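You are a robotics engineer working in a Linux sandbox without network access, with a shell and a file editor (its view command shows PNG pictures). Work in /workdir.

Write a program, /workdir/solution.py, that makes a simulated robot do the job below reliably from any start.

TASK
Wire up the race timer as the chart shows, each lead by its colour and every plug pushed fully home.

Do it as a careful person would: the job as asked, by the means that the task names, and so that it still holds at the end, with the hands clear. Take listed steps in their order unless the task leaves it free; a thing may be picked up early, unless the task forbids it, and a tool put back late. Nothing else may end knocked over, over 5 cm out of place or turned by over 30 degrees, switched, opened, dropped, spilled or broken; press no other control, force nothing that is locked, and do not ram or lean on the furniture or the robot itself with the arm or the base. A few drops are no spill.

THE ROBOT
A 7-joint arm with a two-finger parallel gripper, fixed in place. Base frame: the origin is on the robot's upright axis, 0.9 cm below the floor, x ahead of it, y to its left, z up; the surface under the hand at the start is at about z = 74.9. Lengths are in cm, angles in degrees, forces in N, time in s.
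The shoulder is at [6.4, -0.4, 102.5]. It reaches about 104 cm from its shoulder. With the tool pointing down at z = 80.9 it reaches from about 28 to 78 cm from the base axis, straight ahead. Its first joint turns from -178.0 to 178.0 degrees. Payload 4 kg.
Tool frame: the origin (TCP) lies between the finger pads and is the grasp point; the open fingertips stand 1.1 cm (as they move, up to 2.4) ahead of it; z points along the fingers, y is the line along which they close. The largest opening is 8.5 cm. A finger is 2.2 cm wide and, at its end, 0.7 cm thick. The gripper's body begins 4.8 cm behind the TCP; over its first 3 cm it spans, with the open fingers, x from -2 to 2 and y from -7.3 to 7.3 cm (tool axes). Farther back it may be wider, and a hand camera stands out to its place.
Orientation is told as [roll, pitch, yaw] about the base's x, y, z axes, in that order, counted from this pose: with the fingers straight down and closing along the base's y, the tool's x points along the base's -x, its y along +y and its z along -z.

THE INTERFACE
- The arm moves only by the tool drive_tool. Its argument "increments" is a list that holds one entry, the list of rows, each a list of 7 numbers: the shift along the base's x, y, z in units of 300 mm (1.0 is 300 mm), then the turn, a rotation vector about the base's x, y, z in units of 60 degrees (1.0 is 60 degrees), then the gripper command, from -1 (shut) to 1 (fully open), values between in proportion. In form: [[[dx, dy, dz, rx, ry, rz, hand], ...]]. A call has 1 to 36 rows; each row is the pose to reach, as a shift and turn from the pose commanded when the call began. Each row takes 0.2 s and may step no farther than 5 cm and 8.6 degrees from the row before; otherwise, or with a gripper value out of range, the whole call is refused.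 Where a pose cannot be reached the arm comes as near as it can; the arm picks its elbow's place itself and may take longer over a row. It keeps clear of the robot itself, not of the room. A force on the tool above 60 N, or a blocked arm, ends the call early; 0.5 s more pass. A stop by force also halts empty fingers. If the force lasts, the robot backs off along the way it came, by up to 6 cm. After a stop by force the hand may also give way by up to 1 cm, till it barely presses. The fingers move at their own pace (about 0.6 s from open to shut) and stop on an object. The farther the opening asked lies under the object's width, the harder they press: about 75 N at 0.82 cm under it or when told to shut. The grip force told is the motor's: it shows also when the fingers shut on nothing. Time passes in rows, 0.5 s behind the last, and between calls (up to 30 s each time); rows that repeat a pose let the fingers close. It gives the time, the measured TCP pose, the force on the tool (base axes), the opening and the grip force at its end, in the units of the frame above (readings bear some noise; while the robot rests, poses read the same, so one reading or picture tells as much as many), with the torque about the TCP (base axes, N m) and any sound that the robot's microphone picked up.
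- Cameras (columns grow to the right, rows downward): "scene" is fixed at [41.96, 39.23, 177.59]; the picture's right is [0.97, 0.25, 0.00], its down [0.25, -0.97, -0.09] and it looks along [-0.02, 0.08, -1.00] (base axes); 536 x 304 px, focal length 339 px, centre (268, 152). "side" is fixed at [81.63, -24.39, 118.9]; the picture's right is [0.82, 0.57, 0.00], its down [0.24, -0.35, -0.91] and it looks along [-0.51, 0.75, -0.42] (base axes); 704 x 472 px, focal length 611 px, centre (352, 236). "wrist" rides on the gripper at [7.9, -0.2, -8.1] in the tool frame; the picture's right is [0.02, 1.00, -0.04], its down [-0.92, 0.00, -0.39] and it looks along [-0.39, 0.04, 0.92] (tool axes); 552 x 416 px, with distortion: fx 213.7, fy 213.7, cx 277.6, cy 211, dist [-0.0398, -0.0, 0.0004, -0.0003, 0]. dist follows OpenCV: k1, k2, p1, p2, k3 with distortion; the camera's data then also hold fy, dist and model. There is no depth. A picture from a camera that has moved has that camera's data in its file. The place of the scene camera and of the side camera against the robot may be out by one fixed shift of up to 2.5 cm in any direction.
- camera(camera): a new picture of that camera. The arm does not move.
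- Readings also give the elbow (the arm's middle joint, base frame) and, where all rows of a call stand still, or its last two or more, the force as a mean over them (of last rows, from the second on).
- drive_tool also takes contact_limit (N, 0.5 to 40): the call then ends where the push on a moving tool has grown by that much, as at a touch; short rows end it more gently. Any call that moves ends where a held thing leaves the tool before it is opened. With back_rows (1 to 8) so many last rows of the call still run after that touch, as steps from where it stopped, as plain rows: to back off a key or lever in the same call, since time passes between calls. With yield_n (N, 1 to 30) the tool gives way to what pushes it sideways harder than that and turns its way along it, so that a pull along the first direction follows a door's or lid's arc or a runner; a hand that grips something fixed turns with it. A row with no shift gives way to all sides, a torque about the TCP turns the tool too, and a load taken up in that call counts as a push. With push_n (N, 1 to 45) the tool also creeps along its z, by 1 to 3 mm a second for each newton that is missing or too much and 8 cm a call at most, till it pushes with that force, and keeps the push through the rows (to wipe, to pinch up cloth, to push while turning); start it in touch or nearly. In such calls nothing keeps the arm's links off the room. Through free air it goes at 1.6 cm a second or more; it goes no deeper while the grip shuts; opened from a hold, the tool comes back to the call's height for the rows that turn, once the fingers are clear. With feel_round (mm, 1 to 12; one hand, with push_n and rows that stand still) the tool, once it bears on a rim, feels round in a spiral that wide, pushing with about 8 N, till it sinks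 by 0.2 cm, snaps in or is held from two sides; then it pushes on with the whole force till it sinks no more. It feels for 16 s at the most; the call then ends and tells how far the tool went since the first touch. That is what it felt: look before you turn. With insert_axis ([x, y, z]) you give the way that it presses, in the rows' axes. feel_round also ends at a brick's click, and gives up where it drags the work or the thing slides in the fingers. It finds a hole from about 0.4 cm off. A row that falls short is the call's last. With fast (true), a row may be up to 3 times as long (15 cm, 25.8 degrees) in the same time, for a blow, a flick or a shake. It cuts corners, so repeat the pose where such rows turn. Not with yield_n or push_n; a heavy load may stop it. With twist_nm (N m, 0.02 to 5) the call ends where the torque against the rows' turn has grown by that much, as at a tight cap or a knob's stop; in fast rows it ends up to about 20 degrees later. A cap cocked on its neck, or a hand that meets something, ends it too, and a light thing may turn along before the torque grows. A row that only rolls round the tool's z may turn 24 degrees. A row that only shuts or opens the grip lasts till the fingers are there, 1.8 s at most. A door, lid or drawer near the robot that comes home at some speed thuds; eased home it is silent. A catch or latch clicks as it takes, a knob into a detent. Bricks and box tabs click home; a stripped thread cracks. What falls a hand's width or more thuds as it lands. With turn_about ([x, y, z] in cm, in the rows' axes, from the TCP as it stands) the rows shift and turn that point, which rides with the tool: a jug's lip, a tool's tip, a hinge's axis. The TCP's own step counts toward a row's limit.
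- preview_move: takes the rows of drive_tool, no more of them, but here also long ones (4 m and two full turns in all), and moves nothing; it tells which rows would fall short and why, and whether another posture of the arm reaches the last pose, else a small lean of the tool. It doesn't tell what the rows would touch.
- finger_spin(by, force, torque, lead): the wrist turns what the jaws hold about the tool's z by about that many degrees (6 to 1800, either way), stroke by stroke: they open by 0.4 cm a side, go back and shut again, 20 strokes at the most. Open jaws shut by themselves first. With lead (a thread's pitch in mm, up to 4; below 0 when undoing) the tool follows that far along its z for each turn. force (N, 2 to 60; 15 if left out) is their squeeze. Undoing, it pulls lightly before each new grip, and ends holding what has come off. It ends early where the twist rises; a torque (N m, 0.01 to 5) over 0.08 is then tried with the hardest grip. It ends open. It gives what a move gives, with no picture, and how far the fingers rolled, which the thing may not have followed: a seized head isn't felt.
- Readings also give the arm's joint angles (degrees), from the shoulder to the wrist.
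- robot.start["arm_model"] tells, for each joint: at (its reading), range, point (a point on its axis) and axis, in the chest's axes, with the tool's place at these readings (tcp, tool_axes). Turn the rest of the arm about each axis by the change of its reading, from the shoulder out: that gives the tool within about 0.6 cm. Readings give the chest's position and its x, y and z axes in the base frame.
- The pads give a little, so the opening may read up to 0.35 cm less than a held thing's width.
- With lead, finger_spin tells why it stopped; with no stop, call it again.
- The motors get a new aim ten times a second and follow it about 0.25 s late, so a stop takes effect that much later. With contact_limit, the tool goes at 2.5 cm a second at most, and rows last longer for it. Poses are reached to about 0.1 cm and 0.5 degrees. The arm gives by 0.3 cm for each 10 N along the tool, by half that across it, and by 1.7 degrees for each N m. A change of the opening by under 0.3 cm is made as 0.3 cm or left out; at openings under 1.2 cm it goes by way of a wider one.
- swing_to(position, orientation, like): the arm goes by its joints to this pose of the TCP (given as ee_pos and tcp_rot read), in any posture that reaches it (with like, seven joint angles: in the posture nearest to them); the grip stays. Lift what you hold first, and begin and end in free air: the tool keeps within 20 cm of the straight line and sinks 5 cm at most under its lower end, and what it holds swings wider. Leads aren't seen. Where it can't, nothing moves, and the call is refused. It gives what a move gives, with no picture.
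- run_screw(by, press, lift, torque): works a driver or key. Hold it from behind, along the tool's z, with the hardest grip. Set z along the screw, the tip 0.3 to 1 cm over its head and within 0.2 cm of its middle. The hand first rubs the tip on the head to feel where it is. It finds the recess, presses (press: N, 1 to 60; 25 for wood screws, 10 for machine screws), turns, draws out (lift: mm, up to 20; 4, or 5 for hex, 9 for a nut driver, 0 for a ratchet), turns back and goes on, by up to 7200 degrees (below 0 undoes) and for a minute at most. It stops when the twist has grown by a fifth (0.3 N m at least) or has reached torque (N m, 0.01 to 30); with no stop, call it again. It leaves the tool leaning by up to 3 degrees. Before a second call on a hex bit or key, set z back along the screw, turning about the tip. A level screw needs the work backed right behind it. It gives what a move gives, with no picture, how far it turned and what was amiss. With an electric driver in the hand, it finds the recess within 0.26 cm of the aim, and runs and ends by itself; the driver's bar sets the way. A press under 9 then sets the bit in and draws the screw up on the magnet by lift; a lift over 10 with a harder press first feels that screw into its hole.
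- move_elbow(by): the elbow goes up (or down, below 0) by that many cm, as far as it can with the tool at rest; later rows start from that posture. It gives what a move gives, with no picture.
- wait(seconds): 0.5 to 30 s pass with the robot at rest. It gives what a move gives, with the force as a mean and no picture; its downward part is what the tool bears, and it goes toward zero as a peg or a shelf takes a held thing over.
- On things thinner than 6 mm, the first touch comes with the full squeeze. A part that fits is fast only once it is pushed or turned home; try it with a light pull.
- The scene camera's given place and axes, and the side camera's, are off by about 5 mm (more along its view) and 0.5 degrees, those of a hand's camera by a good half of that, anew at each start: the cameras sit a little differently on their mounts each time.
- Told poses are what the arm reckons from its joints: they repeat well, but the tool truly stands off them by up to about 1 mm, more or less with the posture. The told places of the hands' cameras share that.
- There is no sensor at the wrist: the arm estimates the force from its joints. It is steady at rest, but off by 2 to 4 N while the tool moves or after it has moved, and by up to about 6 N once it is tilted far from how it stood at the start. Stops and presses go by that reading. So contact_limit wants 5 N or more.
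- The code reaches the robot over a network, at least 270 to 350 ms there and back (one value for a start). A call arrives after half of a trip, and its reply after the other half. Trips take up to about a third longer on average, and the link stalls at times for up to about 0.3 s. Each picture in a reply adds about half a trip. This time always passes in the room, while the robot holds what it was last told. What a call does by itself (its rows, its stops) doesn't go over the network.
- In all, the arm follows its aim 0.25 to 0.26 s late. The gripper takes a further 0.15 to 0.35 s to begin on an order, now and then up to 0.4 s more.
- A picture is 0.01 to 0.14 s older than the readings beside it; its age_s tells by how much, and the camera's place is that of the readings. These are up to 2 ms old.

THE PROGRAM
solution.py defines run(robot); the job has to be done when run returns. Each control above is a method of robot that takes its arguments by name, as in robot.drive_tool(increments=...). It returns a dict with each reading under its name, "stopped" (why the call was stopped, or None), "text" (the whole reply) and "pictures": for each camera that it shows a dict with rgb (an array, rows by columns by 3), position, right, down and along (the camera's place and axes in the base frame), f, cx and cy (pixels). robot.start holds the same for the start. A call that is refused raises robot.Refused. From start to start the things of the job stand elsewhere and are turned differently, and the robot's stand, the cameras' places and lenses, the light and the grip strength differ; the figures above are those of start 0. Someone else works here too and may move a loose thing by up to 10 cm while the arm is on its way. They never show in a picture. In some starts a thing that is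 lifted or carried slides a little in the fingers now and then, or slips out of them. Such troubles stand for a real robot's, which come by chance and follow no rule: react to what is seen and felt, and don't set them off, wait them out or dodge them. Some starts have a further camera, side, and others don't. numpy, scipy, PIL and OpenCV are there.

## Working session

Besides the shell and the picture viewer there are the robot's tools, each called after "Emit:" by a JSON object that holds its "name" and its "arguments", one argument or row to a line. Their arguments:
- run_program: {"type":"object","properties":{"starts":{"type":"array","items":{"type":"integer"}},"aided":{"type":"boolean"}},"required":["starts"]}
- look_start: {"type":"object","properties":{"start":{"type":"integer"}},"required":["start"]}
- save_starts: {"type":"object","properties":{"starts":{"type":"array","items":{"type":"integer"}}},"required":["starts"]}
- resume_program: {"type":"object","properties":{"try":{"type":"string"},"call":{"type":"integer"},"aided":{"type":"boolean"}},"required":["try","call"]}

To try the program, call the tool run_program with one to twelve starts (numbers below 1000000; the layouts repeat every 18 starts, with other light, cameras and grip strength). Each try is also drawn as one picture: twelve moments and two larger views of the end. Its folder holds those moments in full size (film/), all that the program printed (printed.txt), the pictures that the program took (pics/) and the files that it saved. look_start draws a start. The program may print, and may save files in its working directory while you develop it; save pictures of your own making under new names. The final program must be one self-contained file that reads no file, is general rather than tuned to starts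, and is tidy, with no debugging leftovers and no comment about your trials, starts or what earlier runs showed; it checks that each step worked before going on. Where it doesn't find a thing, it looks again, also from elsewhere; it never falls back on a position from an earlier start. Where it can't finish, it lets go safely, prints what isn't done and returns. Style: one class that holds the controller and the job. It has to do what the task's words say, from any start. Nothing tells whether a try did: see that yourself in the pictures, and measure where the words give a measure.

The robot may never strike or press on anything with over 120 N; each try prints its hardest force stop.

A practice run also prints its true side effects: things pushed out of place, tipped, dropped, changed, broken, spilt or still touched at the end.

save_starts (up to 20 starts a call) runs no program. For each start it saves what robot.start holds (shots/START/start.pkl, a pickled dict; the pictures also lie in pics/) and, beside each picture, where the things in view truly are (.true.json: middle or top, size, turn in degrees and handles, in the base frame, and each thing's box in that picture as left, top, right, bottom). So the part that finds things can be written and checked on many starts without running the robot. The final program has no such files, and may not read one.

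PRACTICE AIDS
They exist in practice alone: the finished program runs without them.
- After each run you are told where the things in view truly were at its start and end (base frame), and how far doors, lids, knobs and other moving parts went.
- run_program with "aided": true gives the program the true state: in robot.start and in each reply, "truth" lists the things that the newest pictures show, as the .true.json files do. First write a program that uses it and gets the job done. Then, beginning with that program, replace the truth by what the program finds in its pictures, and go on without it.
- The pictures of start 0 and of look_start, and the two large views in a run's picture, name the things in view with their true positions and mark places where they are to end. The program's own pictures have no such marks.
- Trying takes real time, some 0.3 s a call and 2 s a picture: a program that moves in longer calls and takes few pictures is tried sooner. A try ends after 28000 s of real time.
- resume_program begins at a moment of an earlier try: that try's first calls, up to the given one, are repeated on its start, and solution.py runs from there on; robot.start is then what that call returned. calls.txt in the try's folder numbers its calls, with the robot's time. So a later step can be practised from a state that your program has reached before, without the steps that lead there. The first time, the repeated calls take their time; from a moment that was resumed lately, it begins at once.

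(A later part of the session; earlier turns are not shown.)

```bash
cd /workdir && cat src/e_leads.py
```

```text
    # ------------------------------------------------------------------ seeing the leads

    def tints(self, view):
        """For each lead colour, how strongly every pixel shows it with the bench taken as grey; and the brightness."""
        spots = np.array(list(product(np.arange(6.0, 18), np.arange(-36.0, 37, 2), [-HOUSING_HEIGHT])))
        pixels = self.project(view, self.row.origin + spots @ self.row.axes.T)[0]
        pixels = pixels[self.in_picture(view, pixels)]
        samples = self.sample(view.rgb, pixels[None])[0].astype(float) if len(pixels) else np.zeros((0, 3))
        samples = samples[(samples.min(-1) > 60) & (samples.max(-1) < 250)]
        if len(samples) > 100:
            self.grey = np.median(samples / samples.mean(-1, keepdims=True), 0)
        rgb = cv2.GaussianBlur(view.rgb.astype(np.float32), (0, 0), 0.6) / self.grey.astype(np.float32)
        a, b = rgb[..., 0] - (rgb[..., 1] + rgb[..., 2]) / 2, (rgb[..., 1] - rgb[..., 2]) * 0.866
        hue, chroma = np.degrees(np.arctan2(b, a)), np.hypot(a, b)
        return {colour: chroma * ((hue - low) % 360 < high - low) for colour, (low, high) in HUES.items()}, rgb.max(-1)

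    def layer(self, view, colour):
        """What a picture of the hand camera tells of one lead, pixel by pixel."""
        if view.layers is None:
            view.layers = self.make_layers(view)
        return view.layers[colour]

    def make_layers(self, view):
        rays = self.pixel_rays @ view.axes.T
        housings = self.housing_hits(view.position, rays, 0.3)
        eye, ways = (view.position - self.chart.origin) @ self.chart.axes, rays @ self.chart.axes
        on_chart = eye + ways * (eye[2] / np.maximum(-ways[..., 2:], 1e-6))
        lines = (np.abs(on_chart[..., 0]) < 11) & (np.abs(on_chart[..., 1] - 17) < 11)
        eye, ways = (view.position - self.row.origin) @ self.row.axes, rays @ self.row.axes
        landing = (eye + ways * ((view.position[2] - self.bench) / np.maximum(-ways[..., 2:], 1e-6)))[..., :2]
        room = ((landing < BENCH_FROM) | (landing > BENCH_TO)).any(-1) & np.isinf(np.min(housings, 0))
        on_top = eye + ways * (eye[2] / np.maximum(-ways[..., 2:], 1e-6))
        to_sockets = np.hypot(on_top[..., :1], on_top[..., 1:2] - self.socket_places(self.row.size))
        rings = to_sockets.min(-1) < RING_RADIUS - 0.2
        eye, ways = (view.position - view.tool[0]) @ view.tool[1], rays @ view.tool[1]
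        to_fingers = (eye[0] - FINGER_HALF_WIDTH) / np.maximum(-ways[..., 0], 1e-6)
        aside, ahead = np.abs(eye[1] + ways[..., 1] * to_fingers), eye[2] + ways[..., 2] * to_fingers
        fingers = (ahead < FINGER_TIP + 0.3) & (aside < view.opening / 2 + 1.7 + 2.5 * np.maximum(-ahead, 0))
        clear = np.min(housings + [np.where(fingers, to_fingers, 999.0)], 0).astype(np.float32)

        tints, brightness = self.tints(view)
        faint = {colour: tint > (0.27 if colour in WARM else 0.13) * brightness + 4 for colour, tint in tints.items()}
        painted = {paint: np.isfinite(hit) & ~rings for hit, (_, _, paint) in zip(housings, self.row.boxes)}
        doubt = {colour: lines | painted.get(colour, False) | (room & (colour in WARM)) for colour in HUES}
        layers = {}
        for colour, tint in tints.items():
            strongest = ndimage.maximum_filter(tint, 5)
            cover = np.minimum((tint - 2) / (0.42 * brightness + 2), tint / (0.85 * strongest + 1))
            vivid = ndimage.binary_opening(tint > (0.42 if colour in WARM else 0.26) * brightness + 3, np.ones((2, 2)))
            cover = np.clip(2 * cover - 0.5, 0, 1) * ndimage.binary_dilation(vivid, iterations=2)
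            others = np.any([faint[name] & ~doubt[name] for name in HUES if name != colour], 0)
            known = ~(ndimage.binary_dilation(faint[colour] & doubt[colour]) | (others & (cover < 0.5)))
            layers[colour] = Record(cover=cover, known=known, clear=clear, faint=faint[colour] & known)
        return layers

    def votes(self, points, views, colour, radius):
        """In how many pictures a ball of this radius about each point has the colour, and in how many it has not."""
        hits, misses = np.zeros(len(points), int), np.zeros(len(points), int)
        for view in views:
            layer = self.layer(view, colour)
            chosen = np.flatnonzero(misses < 2)
            pixels, depth = self.project(view, points[chosen])
            inside = self.in_picture(view, pixels, 2) & (depth < 48)
            chosen, scale = chosen[inside], depth[inside] / view.focal[0]
            at = tuple(np.rint(pixels[inside].T[::-1]).astype(int))
            in_sight = layer.clear[at] > np.linalg.norm(points[chosen] - view.position, axis=-1)
            if radius > CORD_RADIUS:
                thickness = ndimage.distance_transform_edt((layer.cover > 0.5) & layer.known)[at] * scale
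                sure = (thickness > radius) & (thickness < 3 * radius)
                maybe = ndimage.distance_transform_edt(layer.faint | ~layer.known)[at] * scale > radius / 2
            else:
                sure = ndimage.distance_transform_edt(~layer.faint)[at] * scale < 0.1
                maybe = sure | ~layer.known[at]
            hits[chosen] += sure & in_sight
            misses[chosen] += ~maybe & in_sight
        return hits, misses

    def free_space(self, middle, reach, grain):
        """A grid of the points over the bench, within reach of a point, where a lead could be."""
        steps = np.arange(-reach, reach + grain, grain)
        heights = np.arange(0.3, 19.0, grain) + self.bench - middle[2]
        points = middle + np.stack(np.meshgrid(steps, steps, heights), -1).reshape(-1, 3)
        points = points[np.linalg.norm(points - middle, axis=-1) < reach]
        return points[(self.chart_gap(points) > -1.0) & ((points - self.row.origin) @ self.row.away > BENCH_FROM[0])]

    def trace_leads(self, views, middle, reach):
        """Brings the points of all cords near a place up to date."""
        grid = self.free_space(middle, reach, 0.45)
        for colour, old in self.lead_points.items():
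            hits, misses = self.votes(grid, views, colour, 0.0)
            new = grid[(hits >= np.where(grid[:, 2] < self.bench + 1.0, 2, 3)) & (misses == 0)]
            points = np.vstack([new, old[self.votes(old, views, colour, 0.0)[1] == 0]])
            self.lead_points[colour] = points[np.unique(np.rint(points / 0.45), axis=0, return_index=True)[1]]

    def cutout(self, view, colour, middle, grain):
        """The lead's cover round a point, as if the camera looked straight at it, on a grid in cm."""
        layer = self.layer(view, colour)
        distance = np.linalg.norm(middle - view.position)
        sight = (middle - view.position) / distance
        right = self.unit(np.cross(view.axes[:, 1], sight))
        axes = np.array([right, np.cross(sight, right), sight]).T
        steps = np.arange(-3.4, 3.41, grain)
        grid = np.stack(np.meshgrid(steps, steps), -1)
        pixels = self.project(view, middle + grid @ axes.T[:2])[0]
        cover = self.sample(layer.cover, pixels)
        usable = (self.in_picture(view, pixels) & (self.sample(layer.known.astype(np.float32), pixels) > 0.9)
                  & ((self.sample(layer.clear, pixels) > distance) | (cover > 0.9))
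                  & (np.linalg.norm(grid, axis=-1) < 3.45))
        return Record(eye=view.position, axes=axes, distance=distance, grid=grid[usable], cover=cover[usable],
                      blur=max(1.5 * grain, 1.5 * distance / view.focal[0]), weight=grain * min(1.0, 16 / distance))

    def outline(self, cutout, colour, position, axes):
        """How far each point of a cutout lies outside a plug with this pose; many poses may be given at once."""
        half = BODY_HALF * self.row.size
        pin_length, pin_radius = np.array(PINS[colour]) * self.row.size
        marks = [-half[2] - 0.1, -half[2] - SLEEVE_LENGTH, -half[2] - SLEEVE_LENGTH - 0.5,
                 half[2] + 0.1, half[2] + pin_length - pin_radius]
        points = np.vstack([np.array(list(product((-1, 1), repeat=3))) * (half - BODY_ROUNDING), np.outer(marks, UP)])
        local = (position[..., None, :] + points @ np.swapaxes(axes, -1, -2) - cutout.eye) @ cutout.axes
        scale = cutout.distance / local[..., 2:]
        flat = local[..., :2] * scale

        def rod(first, last, first_radius, last_radius):
            start, span = flat[..., first, None, :], (flat[..., last, :] - flat[..., first, :])[..., None, :]
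            share = np.clip(((cutout.grid - start) * span).sum(-1) / ((span * span).sum(-1) + 1e-9), 0, 1)
            radius = first_radius * scale[..., first, :] * (1 - share) + last_radius * scale[..., last, :] * share
            return np.linalg.norm(cutout.grid - start - share[..., None] * span, axis=-1) - radius

        ends = np.array([(a, a + step) for step in (1, 2, 4) for a in range(8) if not a & step])
        normals = self.unit(flat[..., ends[:, 0], ::-1] - flat[..., ends[:, 1], ::-1]) * [1, -1]
        normals = np.swapaxes(np.concatenate([normals, -normals], -2), -1, -2)
        body = (cutout.grid @ normals - (flat[..., :8, :] @ normals).max(-2, keepdims=True)).max(-1) - BODY_ROUNDING
        outside = np.minimum(body, np.minimum(rod(8, 9, *SLEEVE_RADII), rod(9, 10, CORD_RADIUS, CORD_RADIUS)))
        facing = (axes[..., 2] * (cutout.eye - position)).sum(-1, keepdims=True) > half[2]
        return np.maximum(outside, np.where(facing, -rod(11, 12, pin_radius, pin_radius), -9.0))

    def mismatch(self, cutouts, colour, position, axes, reach=np.inf):
        """The cover that a plug would give less what is seen; colour farther than reach from it doesn't count."""
        parts = []
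        for cutout in cutouts:
            outside = self.outline(cutout, colour, position, axes)
            expected = np.clip(0.5 - outside / cutout.blur, 0, 1)
            parts.append((expected - cutout.cover) * np.clip(1 - outside / reach, 0, 1) * cutout.weight)
        return np.concatenate(parts, -1)

    def flaw(self, cutouts, colour, position, axes):
        """How badly a plug's pose fits: the colour that is lacking on it or found beside it, as a share of its area."""
        wrong, area = 0.1, 1e-6
        for cutout in cutouts:
            outside = self.outline(cutout, colour, position, axes)
            expected = np.clip(0.5 - outside / cutout.blur, 0, 1)
            wrong += np.abs(expected - cutout.cover)[outside < 0.5].sum() * cutout.weight ** 2
            area += expected.sum() * cutout.weight ** 2
        return wrong / area

    def fit_plug(self, views, colour, position, axes, grain=0.1, flat=False):
        """Refines a plug's pose on several pictures; one that lies flat can only shift and turn on the bench."""
        cutouts = [self.cutout(view, colour, position, grain) for view in views]
        freedom = np.array([1, 1, 0, 0, 0, 1]) if flat else np.ones(6)

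        def pose(x):
            return position + (x * freedom)[:3], Rotation.from_rotvec((x * freedom)[3:]).as_matrix() @ axes

        fit = least_squares(lambda x: np.r_[self.mismatch(cutouts, colour, *pose(x)), x * 0.03], np.zeros(6),
                            max_nfev=15, ftol=1e-3)
        position, axes = pose(fit.x)
        return Record(colour=colour, position=position, axes=axes, flat=flat, cord=0.0,
                      flaw=self.flaw(cutouts, colour, position, axes))

    def plug_at(self, views, colour, position):
        """The plug that fits best near a point, whichever way it is turned."""
        index = np.arange(150)
        ways = self.turn(2, index * 137.508) @ self.turn(1, np.degrees(np.arccos(1 - (2 * index + 1) / len(index))))
        turns = np.concatenate([ways, ways @ self.turn(2, 45.0)])
        cutouts = [self.cutout(view, colour, position, 0.3) for view in views]
        costs = (self.mismatch(cutouts, colour, position[None], turns) ** 2).sum(-1)
        plugs = []
        for _ in range(3):
            axes = turns[costs.argmin()]
            costs[turns[:, :, 2] @ axes[:, 2] > 0.7] = np.inf
            plugs.append(self.fit_plug(views, colour, position, axes, 0.2))
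        best = min(plugs, key=lambda plug: plug.flaw)
        changes = (np.eye(3), self.turn(2, 30.0), self.turn(2, -30.0), self.turn(0, 180.0))
        best = min((self.fit_plug(views, colour, best.position, best.axes @ change) for change in changes),
                   key=lambda plug: plug.flaw)
        rise = best.position[2] - self.bench - BODY_HALF[0] * self.row.size
        if rise < 0.45 and abs(best.axes[2, 2]) < 0.35:
            axes = self.turn(2, self.azimuth(best.axes[:, 2])) @ self.turn(1, 90.0)
            lying = self.fit_plug(views, colour, best.position - UP * rise, axes, flat=True)
            if lying.flaw < best.flaw + (0.07 if abs(best.axes[2, 2]) < 0.05 else 0.04):
                return lying
        return best

    def find_plugs(self, views, colour, middle, reach):
        """The loose plugs of one colour that the pictures show within reach of a point."""
        grid = self.free_space(middle, reach, 0.45)
        hits, misses = self.votes(grid, views, colour, 0.5)
        likely = (hits >= 2) & (misses <= (hits >= 4))
        points, weights = grid[likely], (hits - 2 * misses)[likely] ** 2.0
        weights *= self.housing_gap(points) > 0.3
        plugs, taken = [], [self.seat_of(name) for name in self.seated]
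        for seat in taken:
            weights *= np.linalg.norm(points - seat, axis=-1) > 2.0
        near = cKDTree(points).query_ball_point(points, 0.8)
        for _ in range(5):
            if not weights.any():
                break
            cluster = max(near, key=lambda members: weights[members].sum())
            centre = np.average(points[cluster], 0, weights[cluster])
            weights *= np.linalg.norm(points - centre, axis=-1) > 2.0
            plug = self.plug_at(views, colour, centre)
            if plug.flaw < 0.33 and all(np.linalg.norm(plug.position - other) > 1.3 for other in taken):
                plugs.append(plug)
                taken.append(plug.position)
        return sorted(plugs, key=lambda plug: plug.flaw)

    def vacant(self, name, views):
        """Whether the pictures show that no plug of its colour stands in a socket."""
        column = self.sockets[name] + np.outer((0.7, 1.6, 2.5), UP)
        return (self.votes(column, views, self.seated[name], 0.0)[1] >= 2).any()

    def rise_of(self, name, views):
        """How far the pictures show a plug's body standing above its socket."""
        colour, seat = self.seated[name], self.seat_of(name)
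        rise, turned = np.array(list(product(np.arange(-0.3, 1.3, 0.05), range(0, 90, 10)))).T
        cutouts = [self.cutout(view, colour, seat, 0.1) for view in views]
        misfits = self.mismatch(cutouts, colour, seat + np.outer(rise, UP), self.turn(2, turned) @ TOOL_DOWN, reach=0.7)
        return SEAT_GAP + rise[(misfits ** 2).sum(-1).argmin()]

    def dragging(self, views):
        """Whether a lead hangs on the hand: it then covers the same pixels beside the fingers in every picture."""
        sight = views[0].axes.T @ views[0].tool[1] @ self.unit(-self.lens_position)
        near = self.pixel_rays @ sight > 0.9
        return any(np.all([self.layer(view, colour).faint[near] for view in views], 0).sum() > 250 for colour in HUES)

    def fit_held(self, view, grip):
        """Measures how the plug sits between the jaws, as hold and slant; its distance from the lens doesn't show."""
        position, axes = view.tool
        layer = self.layer(view, grip.colour)
        layer.clear = np.full_like(layer.clear, 999.0)
        layer.cover = np.maximum(layer.cover, ndimage.binary_erosion(layer.faint))
        layer.known = layer.known & ((view.rgb.max(-1) > 45) | (layer.cover > 0.7))
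        expected, sight = np.r_[grip.hold, grip.slant], self.unit(grip.hold - self.lens_position)

        def pose(x):
            return position + x[..., :3] @ axes.T, axes @ self.turn(1, -x[..., 3])

        def misfit(x, cutouts):
            return np.concatenate([self.mismatch(cutouts, grip.colour, *pose(x), reach=0.7),
                                   (x - expected) * [0.15, 0.5, 0.15, 0.01],
                                   3 * (x[..., :3] - grip.hold) @ sight[:, None]], -1)

        coarse, fine = ([self.cutout(view, grip.colour, pose(expected)[0], grain)] for grain in (0.15, 0.06))
        guesses = np.array([expected + np.r_[np.cross(sight, [0, 1, 0]) * shift, turned]
                            for shift in np.arange(-1.5, 1.6, 0.15) for turned in range(-30, 31, 5)])
        guess = guesses[(misfit(guesses, coarse) ** 2).sum(-1).argmin()]
        fit = min((least_squares(misfit, x, x_scale=[1, 1, 1, 30], max_nfev=20, ftol=1e-4, args=[fine])
                   for x in (expected, guess)), key=lambda fit: fit.cost)
        return fit.x[:3], fit.x[3], self.flaw(fine, grip.colour, *pose(fit.x))
```

```bash
cd /workdir && cat src/f_plan.py
```

```text
    # ------------------------------------------------------------------ planning
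    # A grip holds a plug's middle at `hold` in the tool frame, its pin turned by `slant` from the fingers' way,
    # away from the camera. With the pin upright, the tool therefore leans by that slant.

    def seat_of(self, name):
        """The middle of a plug's body when it is home in this socket."""
        return self.sockets[name] + UP * (BODY_HALF[2] * self.row.size + SEAT_GAP)

    def pin_length(self, colour):
        return PINS[colour][0] * self.row.size

    def carry_height(self, colour):
        return self.seat_of("A")[2] + self.pin_length(colour) + 1.3

    def anchor_of(self, colour):
        """Where the lead's other plug is seated, or None."""
        return next((self.seat_of(name) for name in self.wiring[colour] if name in self.seated), None)

    def span_of(self, colour):
        return np.linalg.norm(np.subtract(*(self.sockets[name] for name in self.wiring[colour])))

    def postures(self, positions, axes):
        """For each row of positions with the same axes: the joint angles in six postures, and what each costs."""
        joints = np.array([self.inverse(positions, axes[:, None], swivel, flip)
                           for swivel in (0.0, -30.0, 30.0) for flip in (1, -1)])
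        room, spread = self.joint_room(joints).min(-1), np.ptp(joints, axis=2).max(-1)
        costs = (0.03 * np.abs(joints[..., 0, 2]) + 0.012 * np.abs(joints[..., 0, 4]) + 0.3 * np.maximum(12 - room, 0)
                 + 0.04 * spread)
        usable = (room > 3) & (spread < 90)
        usable[usable] = self.arm_gap(joints[usable]).min(-1) > 0.5
        return joints, np.where(usable, costs, np.inf)

    def grips(self, plug, slants, opening, shifts):
        """The ways in which the plug can be taken with this opening."""
        side, roll, slant, shift = np.array(list(product((0, 90, 180, 270), (0, -12, 12, -24, 24), slants, shifts))).T
        axes = plug.axes @ self.turn(2, side + roll) @ self.turn(1, slant)
        position = plug.position + np.outer(shift, plug.axes[:, 2]) - axes[..., 2] * 1.5
        lowest = self.finger_height(position, axes, opening)
        on_housing = self.housing_gap(np.array([*plug.position[:2], self.bench + 1.0])) < 0
        floor = self.row.origin[2] if on_housing else self.bench
        upward = UP - axes[..., 1] * axes[:, 2, 1:2]
        position += upward * (np.maximum(floor + 0.18 - lowest, 0) / np.maximum(upward[:, 2], 0.05))[:, None]
        hold = self.apply(np.swapaxes(axes, 1, 2), plug.position - position)
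        face = np.array(list(product(np.linspace(-0.55, 0.55, 8), [0.0], np.linspace(-1.3, 1.3, 14))))
        face = hold[:, None] + face @ self.turn(1, slant)
        touching = ((np.abs(face[..., 0]) < FINGER_HALF_WIDTH) & (face[..., 2] < FINGER_TIP)).mean(-1)
        costs = (0.12 * np.abs(roll) + 3 * np.abs(shift - shifts[0]) + 25 * np.maximum(0.55 - touching, 0)
                 + 2 * (OPEN - opening))
        keep = (touching > 0.2) & (axes[:, 2, 2] < -0.1)
        position, axes, slant, hold, costs = position[keep], axes[keep], slant[keep], hold[keep], costs[keep]

        stops = np.stack([position - axes[..., 2] * back for back in np.linspace(0, APPROACH, 5)]
                         + [position + UP * LIFT], 1)
        own, others = self.lead_points[plug.colour], self.keep_out(plug.colour)
        own = own[self.box_distance((own - plug.position) @ plug.axes, BODY_HALF + [0, 0, 0.8]) > 0.7]
        solid, soft = self.hand_gaps(stops[:, :5], axes[:, None], opening, np.vstack([own, others]))
        lifted, hooked = self.hand_gaps(stops[:, 5:], axes[:, None], HOLDING, others)
        solid = np.minimum(solid.min(-1), lifted.min(-1))
        costs += (8 * np.maximum(0.6 - solid, 0) + 10 * np.clip(0.4 - soft.min(-1), 0, 1.5)
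                  + 3 * np.clip(0.4 - hooked.min(-1), 0, 1.5) + np.where(solid > 0.1, 0, np.inf))
        joints, posture_costs = self.postures(stops[:, [0, 4, 5]], axes)
        costs = costs + posture_costs
        return [Record(plug=plug, colour=plug.colour, position=position[k], axes=axes[k], slant=slant[k], hold=hold[k],
                       opening=opening, before=joints[i, k, 1], after=joints[i, k, 2], cost=costs[i, k])
                for i, k in np.argwhere(np.isfinite(costs))]

    def best_grips(self, plug, slant_costs, count, shifts=(-0.35, 0.0, 0.35)):
        """So many good grips that differ from each other, the best first."""
        grips = [grip for opening in (OPEN, NARROW) for grip in self.grips(plug, slant_costs, opening, shifts)]
        for grip in grips:
            grip.cost += slant_costs[grip.slant]
        chosen = []
        for grip in sorted(grips, key=lambda grip: grip.cost):
            if len(chosen) < count and all(grip.slant != other.slant or np.abs(grip.after - other.after).max() > 70
                                           for other in chosen):
                chosen.append(grip)
        return chosen

    def seating_goals(self, grip, name):
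        """The postures from which a gripped plug could go into a socket, and what each costs."""
        colour = grip.colour
        seat, anchor = self.seat_of(name), self.anchor_of(colour)
        headings = np.arange(-180.0, 180, 5)
        axes = self.leaning(self.row.heading + headings, grip.slant)
        home = seat - axes @ grip.hold
        # The plug is first held where the camera sees it well, which is not over a housing of its own colour.
        painted = any(paint == colour and place == SOCKETS[name] for place, _, paint in HOUSINGS)
        waiting = home + UP * (self.pin_length(colour) + 1.3) + self.level(self.row.heading + headings) * 6.0 * painted
        stops = np.stack([waiting, home + UP * self.pin_length(colour), home, home - axes[..., 2] * RETREAT], 1)
        joints, costs = self.postures(stops, axes)
        cords = [self.keep_out(colour)] + ([] if anchor is None else [anchor + np.outer((3, 5, 7), UP)])
        solid, soft = (gaps.min(-1) for gaps in self.hand_gaps(stops, axes[:, None], OPEN, np.vstack(cords)))
        costs += (6 * np.maximum(0.8 - solid, 0) + np.where(solid > 0.2, 0, np.inf) + 3 * np.clip(1.2 - soft, 0, 4)
                  + 0.01 * np.abs(headings) + 0.06 * np.maximum(np.abs(headings) - 80, 0))
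        if anchor is None:
            # The stiff cord swings its other plug to the side on which it leaves the hand: best behind the row.
            side = np.sign((grip.plug.tether - grip.position) @ grip.axes[:, 1])
            askew = np.abs(self.wrap(self.azimuth(side * axes[..., 1]) - self.row.heading))
            costs += np.maximum(askew - 35, 0) / self.span_of(colour)
        return joints[:, :, 0][np.isfinite(costs)], costs[np.isfinite(costs)]

    def laying_goals(self, grip):
        """The postures from which a gripped plug could be laid where it is easy to take, and what each costs."""
        plug, count, uniform = grip.plug, 1200, self.random.uniform
        anchor, span = self.anchor_of(plug.colour), self.span_of(plug.colour)
        ends = sorted(SOCKETS[name] for name in self.wiring[plug.colour])
        spots = np.c_[uniform(7, 24, count), uniform(ends[0] - 10, ends[1] + 10, count), np.zeros(count)]
        places = self.row.origin + spots @ self.row.axes.T
        places[:, 2] = self.bench + (4.5 if plug.cord else BODY_HALF[0] * self.row.size)
        if anchor is not None:
            length = max(np.linalg.norm(plug.position - anchor), 0.65 * span + 4.5 if plug.cord else span + 2.5)
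            reach = np.sqrt(max(length ** 2 - (anchor[2] - places[0, 2]) ** 2, 1.0))
            offsets = (places - anchor) * [1, 1, 0]
            places -= self.unit(offsets) * np.maximum(np.linalg.norm(offsets, axis=-1, keepdims=True) - reach, 0)
        # A long cord turns its plug back to the way that it lay.
        leeway = 20 if span > 15 and plug.flat else 180
        headings = self.azimuth(-plug.axes[:, 2]) + uniform(-leeway, leeway, count)
        lying = self.turn(2, headings + 180) @ self.turn(1, 90.0)
        axes = lying @ self.turn(2, 0.0 if grip.slant > 0 else 180.0) @ self.turn(1, grip.slant)
        down = places - axes @ grip.hold
        down[:, 2] += max(0.1, self.bench + 0.2 - self.finger_height(down[0], axes[0]))
        joints, costs = self.postures(np.stack([down + UP * LIFT, down, down - axes[..., 2] * RETREAT], 1), axes)
        again = lying @ self.turn(1, 78.0)
        retake = places + lying[..., 2] * plug.cord - again[..., 2] * 2.2
        outward = self.azimuth(places - self.shoulder)
        farthest = retake + self.level(outward) * 1.5 - again[..., 2] * APPROACH
        costs += np.minimum(self.postures(np.stack([retake, farthest], 1), again)[1].min(0),
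                            12 + 0.6 * np.maximum(np.linalg.norm(places - self.shoulder, axis=-1) - 65, 0))
        others = self.keep_out(plug.colour)
        for position, tool in ((down, axes), (retake, again)):
            solid, soft = self.hand_gaps(position, tool, OPEN, others)
            costs += np.where(solid > 0.1, 0, np.inf) + 4 * np.clip(1.5 - soft, 0, 3)
        extent = np.linspace(-3, plug.cord + 1.5 + self.pin_length(plug.colour), 8)
        line = places[:, None] + lying[:, None, :, 2] * extent[:, None]
        costs += (4 * np.clip(1.0 - self.lead_gap(line, 0.8, others), 0, 3)
                  + 3 * np.maximum(3.0 - self.solid_gap(line).min(-1), 0)
                  + 2 * np.maximum(7.0 - ((line - self.row.origin) @ self.row.away).min(-1), 0)
                  + 0.025 * (np.linalg.norm(places - plug.position, axis=-1) - 5.0) ** 2
                  + 0.025 * np.abs(self.wrap(headings - outward)))
        if anchor is not None:
            costs += 0.1 * np.maximum(np.abs(self.wrap(headings - self.azimuth(anchor - places))) - 50, 0)
        good = np.isfinite(costs) & (costs <= costs.min() + 12)
        return joints[:, :, 0][good], costs[good]

    def cord_costs(self, grip, places, axes):
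        """What it costs that the hand turns on these ways (rows of poses), above all if the cord winds round it."""
        plug = grip.plug
        ways = self.apply(np.swapaxes(axes, -1, -2), plug.tether - places)
        ways = np.concatenate([np.broadcast_to((plug.bight - plug.position) @ grip.axes, ways[:, :1].shape), ways], 1)
        open_side = self.turn(1, 135 - abs(grip.slant))[:, 2] * [np.sign(grip.slant), 1, 1]
        wound = np.abs(np.degrees(np.unwrap(np.arctan2(ways[..., 1], ways @ open_side))))[:, 1:]
        winding = (0.15 * np.maximum(wound[:, -1] - 95, 0) + 2 * np.maximum(wound[:, -1] - 160, 0)
                   + 0.3 * np.maximum(wound.max(-1) - np.maximum(wound[:, 0], 150), 0))
        steps = np.arccos(np.clip(((axes[:, 1:] * axes[:, :-1]).sum((-1, -2)) - 1) / 2, -1, 1))
        return winding * (0.1 if self.anchor_of(grip.colour) is None else 1) + 0.025 * np.degrees(steps.sum(-1))

    def moved_to(self, joints, hold, places):
        """The postures changed at the shoulder and the elbow so that the held point comes to these places."""
        def held(angles):
            position, axes, _ = self.forward(angles)
            return position + axes @ hold

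        steps = np.eye(7)[[0, 1, 3]]
        for _ in range(5):
            now = held(joints)
            slopes = np.stack([held(joints + step) - now for step in steps], -1)
            joints = joints + np.clip(self.apply(np.linalg.pinv(slopes, 0.02), places - now), -15, 15) @ steps
        return joints

    def route_costs(self, routes, grip):
        """Rates routes (rows of postures) for carrying a plug; a route that costs 100 or more can't be taken."""
        shares = np.linspace(0, 1, 6)[:, None]
        joints = (routes[:, :-1, None] * (1 - shares) + routes[:, 1:, None] * shares).reshape(len(routes), -1, 7)
        leads = self.keep_out(grip.colour)
        leads = leads[leads[:, 2] > self.bench + 2.0]
        solid, soft = self.posture_gaps(joints, HOLDING, leads)
        position, axes, _ = self.forward(joints)
        places, pin = position + axes @ grip.hold, axes @ self.turn(1, -grip.slant)[:, 2]
        extent = np.linspace(-1, 0.9 + self.pin_length(grip.colour), 4)
        plug = places[..., None, :] + pin[..., None, :] * extent[:, None]
        room = np.minimum(self.solid_gap(plug), plug[..., 2] - self.bench).min(-1) - 0.8
        solid = np.minimum(solid, room + np.maximum(0.2 - room[:, :1], 0) * (np.arange(room.shape[1]) < 4))
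        soft = np.minimum(soft, self.lead_gap(plug, 0.8, leads))
        costs = (40 * np.maximum(np.minimum(solid[:, [0, -1]].min(-1), 1.0) - solid.min(-1), 0)
                 + 30 * np.maximum(1.0 - solid, 0).mean(-1) + np.where(solid[:, 1:].min(-1) < 0, 100, 0)
                 + 3 * np.clip(1.5 - soft.min(-1), 0, 4) + 6 * np.clip(1.5 - soft, 0, 4).mean(-1)
                 + 0.25 * np.linalg.norm(np.diff(places, axis=1), axis=-1).sum(-1)
                 - 0.2 * np.linalg.norm(places[:, -1] - places[:, 0], axis=-1)
                 + 1.5 * np.maximum(places[..., 2].max(-1) - self.carry_height(grip.colour) - 2.0, 0)
                 + 0.012 * np.abs(np.diff(routes, axis=1)).max(-1).sum(-1) + self.cord_costs(grip, places, axes)
                 + np.where(self.joint_room(routes[:, 1:]).min(-1) > 2, 0, 500))
        anchor = self.anchor_of(grip.colour)
        if anchor is not None:
            spans = np.linalg.norm(places - anchor, axis=-1)
            strain = np.maximum(spans.max(-1) - spans[:, [0, -1]].max(-1) - 0.7, 0)
            crowding = np.maximum(0.75 * spans[:, [0, -1]].min(-1) - spans.min(-1), 0)
            costs += 5 * strain + 10 * strain ** 2 + 1.5 * crowding
        return costs

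    def plan_route(self, grip, goal):
        """Postures by which a lifted plug gets to the goal, low and clear of things, and what that route costs."""
        start = grip.after
        position, axes, _ = self.forward(np.array([start, goal]))
        first, last = np.c_[position + axes @ grip.hold, [0.0, 1.0]]
        legs = int(np.clip(max(np.abs(goal - start)[:6].max() / 30, np.linalg.norm(last - first) / 6) + 1, 3, 8))
        t = np.linspace(0, 1, legs + 1)[:, None]
        blend = np.hstack([(1 - t) ** 3, 3 * t * (1 - t) ** 2, 3 * t * t * (1 - t), t ** 3])
        guide = np.linspace(first, last, 4)
        guide[1:3, 2] = self.carry_height(grip.colour) + 1.0
        for width in (1.0, 1.0, 0.7, 0.5, 0.3):
            guides = np.tile(guide, (40, 1, 1))
            guides[1:, 1:3] += self.random.normal(size=(39, 2, 4)) * [5.0, 5.0, 2.5, 0.3] * width
            curves = blend @ guides
            routes = self.moved_to(start + (goal - start) * np.clip(curves[..., 3:], 0, 1), grip.hold, curves[..., :3])
            costs = self.route_costs(routes, grip)
            guide = guides[costs.argmin()]
        return routes[costs.argmin()], costs.min()

    def best_move(self, grips, goals_of):
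        """The best grip together with the route to one of its goals, or None."""
        shares, drafts, moves = np.linspace(0, 1, 10)[:, None], [], []
        for grip in grips:
            goals, costs = goals_of(grip)
            if len(goals):
                position, axes, _ = self.forward(grip.after + (goals[:, None] - grip.after) * shares)
                places = position + axes @ grip.hold
                places = places[:, :1] + (places[:, -1:] - places[:, :1]) * shares
                guesses = costs + self.cord_costs(grip, places, axes) + 0.012 * np.abs(goals - grip.after).max(-1)
                best = guesses.argmin()
                drafts.append((grip.cost + guesses[best], grip.cost + costs[best], grip, goals[best]))
        for guess, cost, grip, goal in sorted(drafts, key=lambda draft: draft[0])[:8]:
            if len(moves) >= 4 or any(move.cost < guess + 4 for move in moves):
                break
            route, route_cost = self.plan_route(grip, goal)
            if route_cost < 100:
                moves.append(Record(grip=grip, route=route, cost=cost + route_cost, socket=None))
        return min(moves, key=lambda move: move.cost, default=None)

    def note_cord(self, plug):
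        """Notes to which side the plug's cord first runs (bight) and from where it pulls (tether)."""
        points = np.vstack([self.lead_points[plug.colour], plug.position - plug.axes[:, 2] * 4.0])
        distances, anchor = np.linalg.norm(points - plug.position, axis=-1), self.anchor_of(plug.colour)
        plug.bight = points[(distances > 3.0) & (distances < 8.0)].mean(0)
        plug.tether = points.mean(0) if anchor is None else anchor + UP * 4.0

    def plan_laying(self, plug):
        """The best way to take a plug and lay it where it is easy to take, or None."""
        self.note_cord(plug)
        slants = {sign * slant: 0.02 * abs(slant - 85) for slant in (50, 65, 80, 95, 110, 130) for sign in (1, -1)}
        return self.best_move(self.best_grips(plug, slants, 6, (0, -0.5, -1.0, 0.5)), self.laying_goals)

    def plan_seating(self, plug, name):
        """The best way to take a plug and put it into a socket, or None."""
        self.note_cord(plug)
        move = self.best_move(self.best_grips(plug, SLANT_COSTS, 30), lambda grip: self.seating_goals(grip, name))
        if move:
            move.socket = name
        return move

    def plan_cord_pull(self, colour, plug):
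        """The best way to draw a plug that is hemmed in or hidden (None) into the open by its cord, or None."""
        points, anchor = self.lead_points[colour], self.anchor_of(colour)
        if anchor is not None:
            points = points[np.linalg.norm((points - anchor)[:, :2], axis=-1) > 5.0]
        if len(points) == 0:
            return None
        origin = points.mean(0) if anchor is None else anchor
        end = plug.position if plug else points[np.linalg.norm(points - origin, axis=-1).argmax()]
        remoteness = np.abs(np.linalg.norm(points - end, axis=-1) - self.random.uniform(3.5, 6.0))
        tried, moves = [], []
        for point in points[np.argsort(remoteness)]:
            piece = points[np.linalg.norm(points - point, axis=-1) < 1.7]
            if len(tried) >= 8 or len(moves) >= 3:
                break
            if len(piece) < 5 or any(np.linalg.norm(point - other) < 1.5 for other in tried):
                continue
            spreads, ways = np.linalg.svd(piece - piece.mean(0), full_matrices=False)[1:]
            if spreads[1] < 0.55 * spreads[0]:
                tried.append(point)
                way = ways[0] if ways[0] @ (end - point) > 0 else -ways[0]
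                axes = self.turn(2, self.azimuth(way)) @ self.turn(1, np.degrees(np.arccos(way[2])))
                move = self.plan_laying(Record(colour=colour, position=piece.mean(0), axes=axes, flat=False,
                                               cord=np.linalg.norm(end - point) + (0.1 if plug else 4.0)))
                moves += [move] if move else []
        return min(moves, key=lambda move: move.cost, default=None)
```

```bash
cd /workdir && cat src/*.py > solution.py && python3 -m py_compile solution.py && cp solution.py old/final2.py && awk 'length>120' solution.py; python3 -m pyflakes solution.py 2>&1 | head; grep -n "print(\|open(\|truth" solution.py; python3 - <<'EOF'
import re
s=open('/workdir/solution.py').read()
for n in re.findall(r'def (\w+)',s):
    if len(re.findall(r'\b'+n+r'\b',s))<2: print('unused',n)
for n in set(re.findall(r'\b[A-Z][A-Z_]{3,}\b',s)):
    if len(re.findall(r'\b'+n+r'\b',s))<2: print('unused const',n)
EOF
md5sum solution.py
```

```text
python3.13: No module named pyflakes
1589:            print("Not done: the timer's sockets or the chart were not found, so nothing is wired.")
1595:                print(f"A step had to be given up: {error}")
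1604:                    print(f"Not done: the {colour} lead is not home in socket {name}.")
unused __init__
unused const INTER_LINEAR
unused const TM_CCOEFF_NORMED
unused const BORDER_REPLICATE
f6f7c184b22b7e87a9591a23721e8254  solution.py
```

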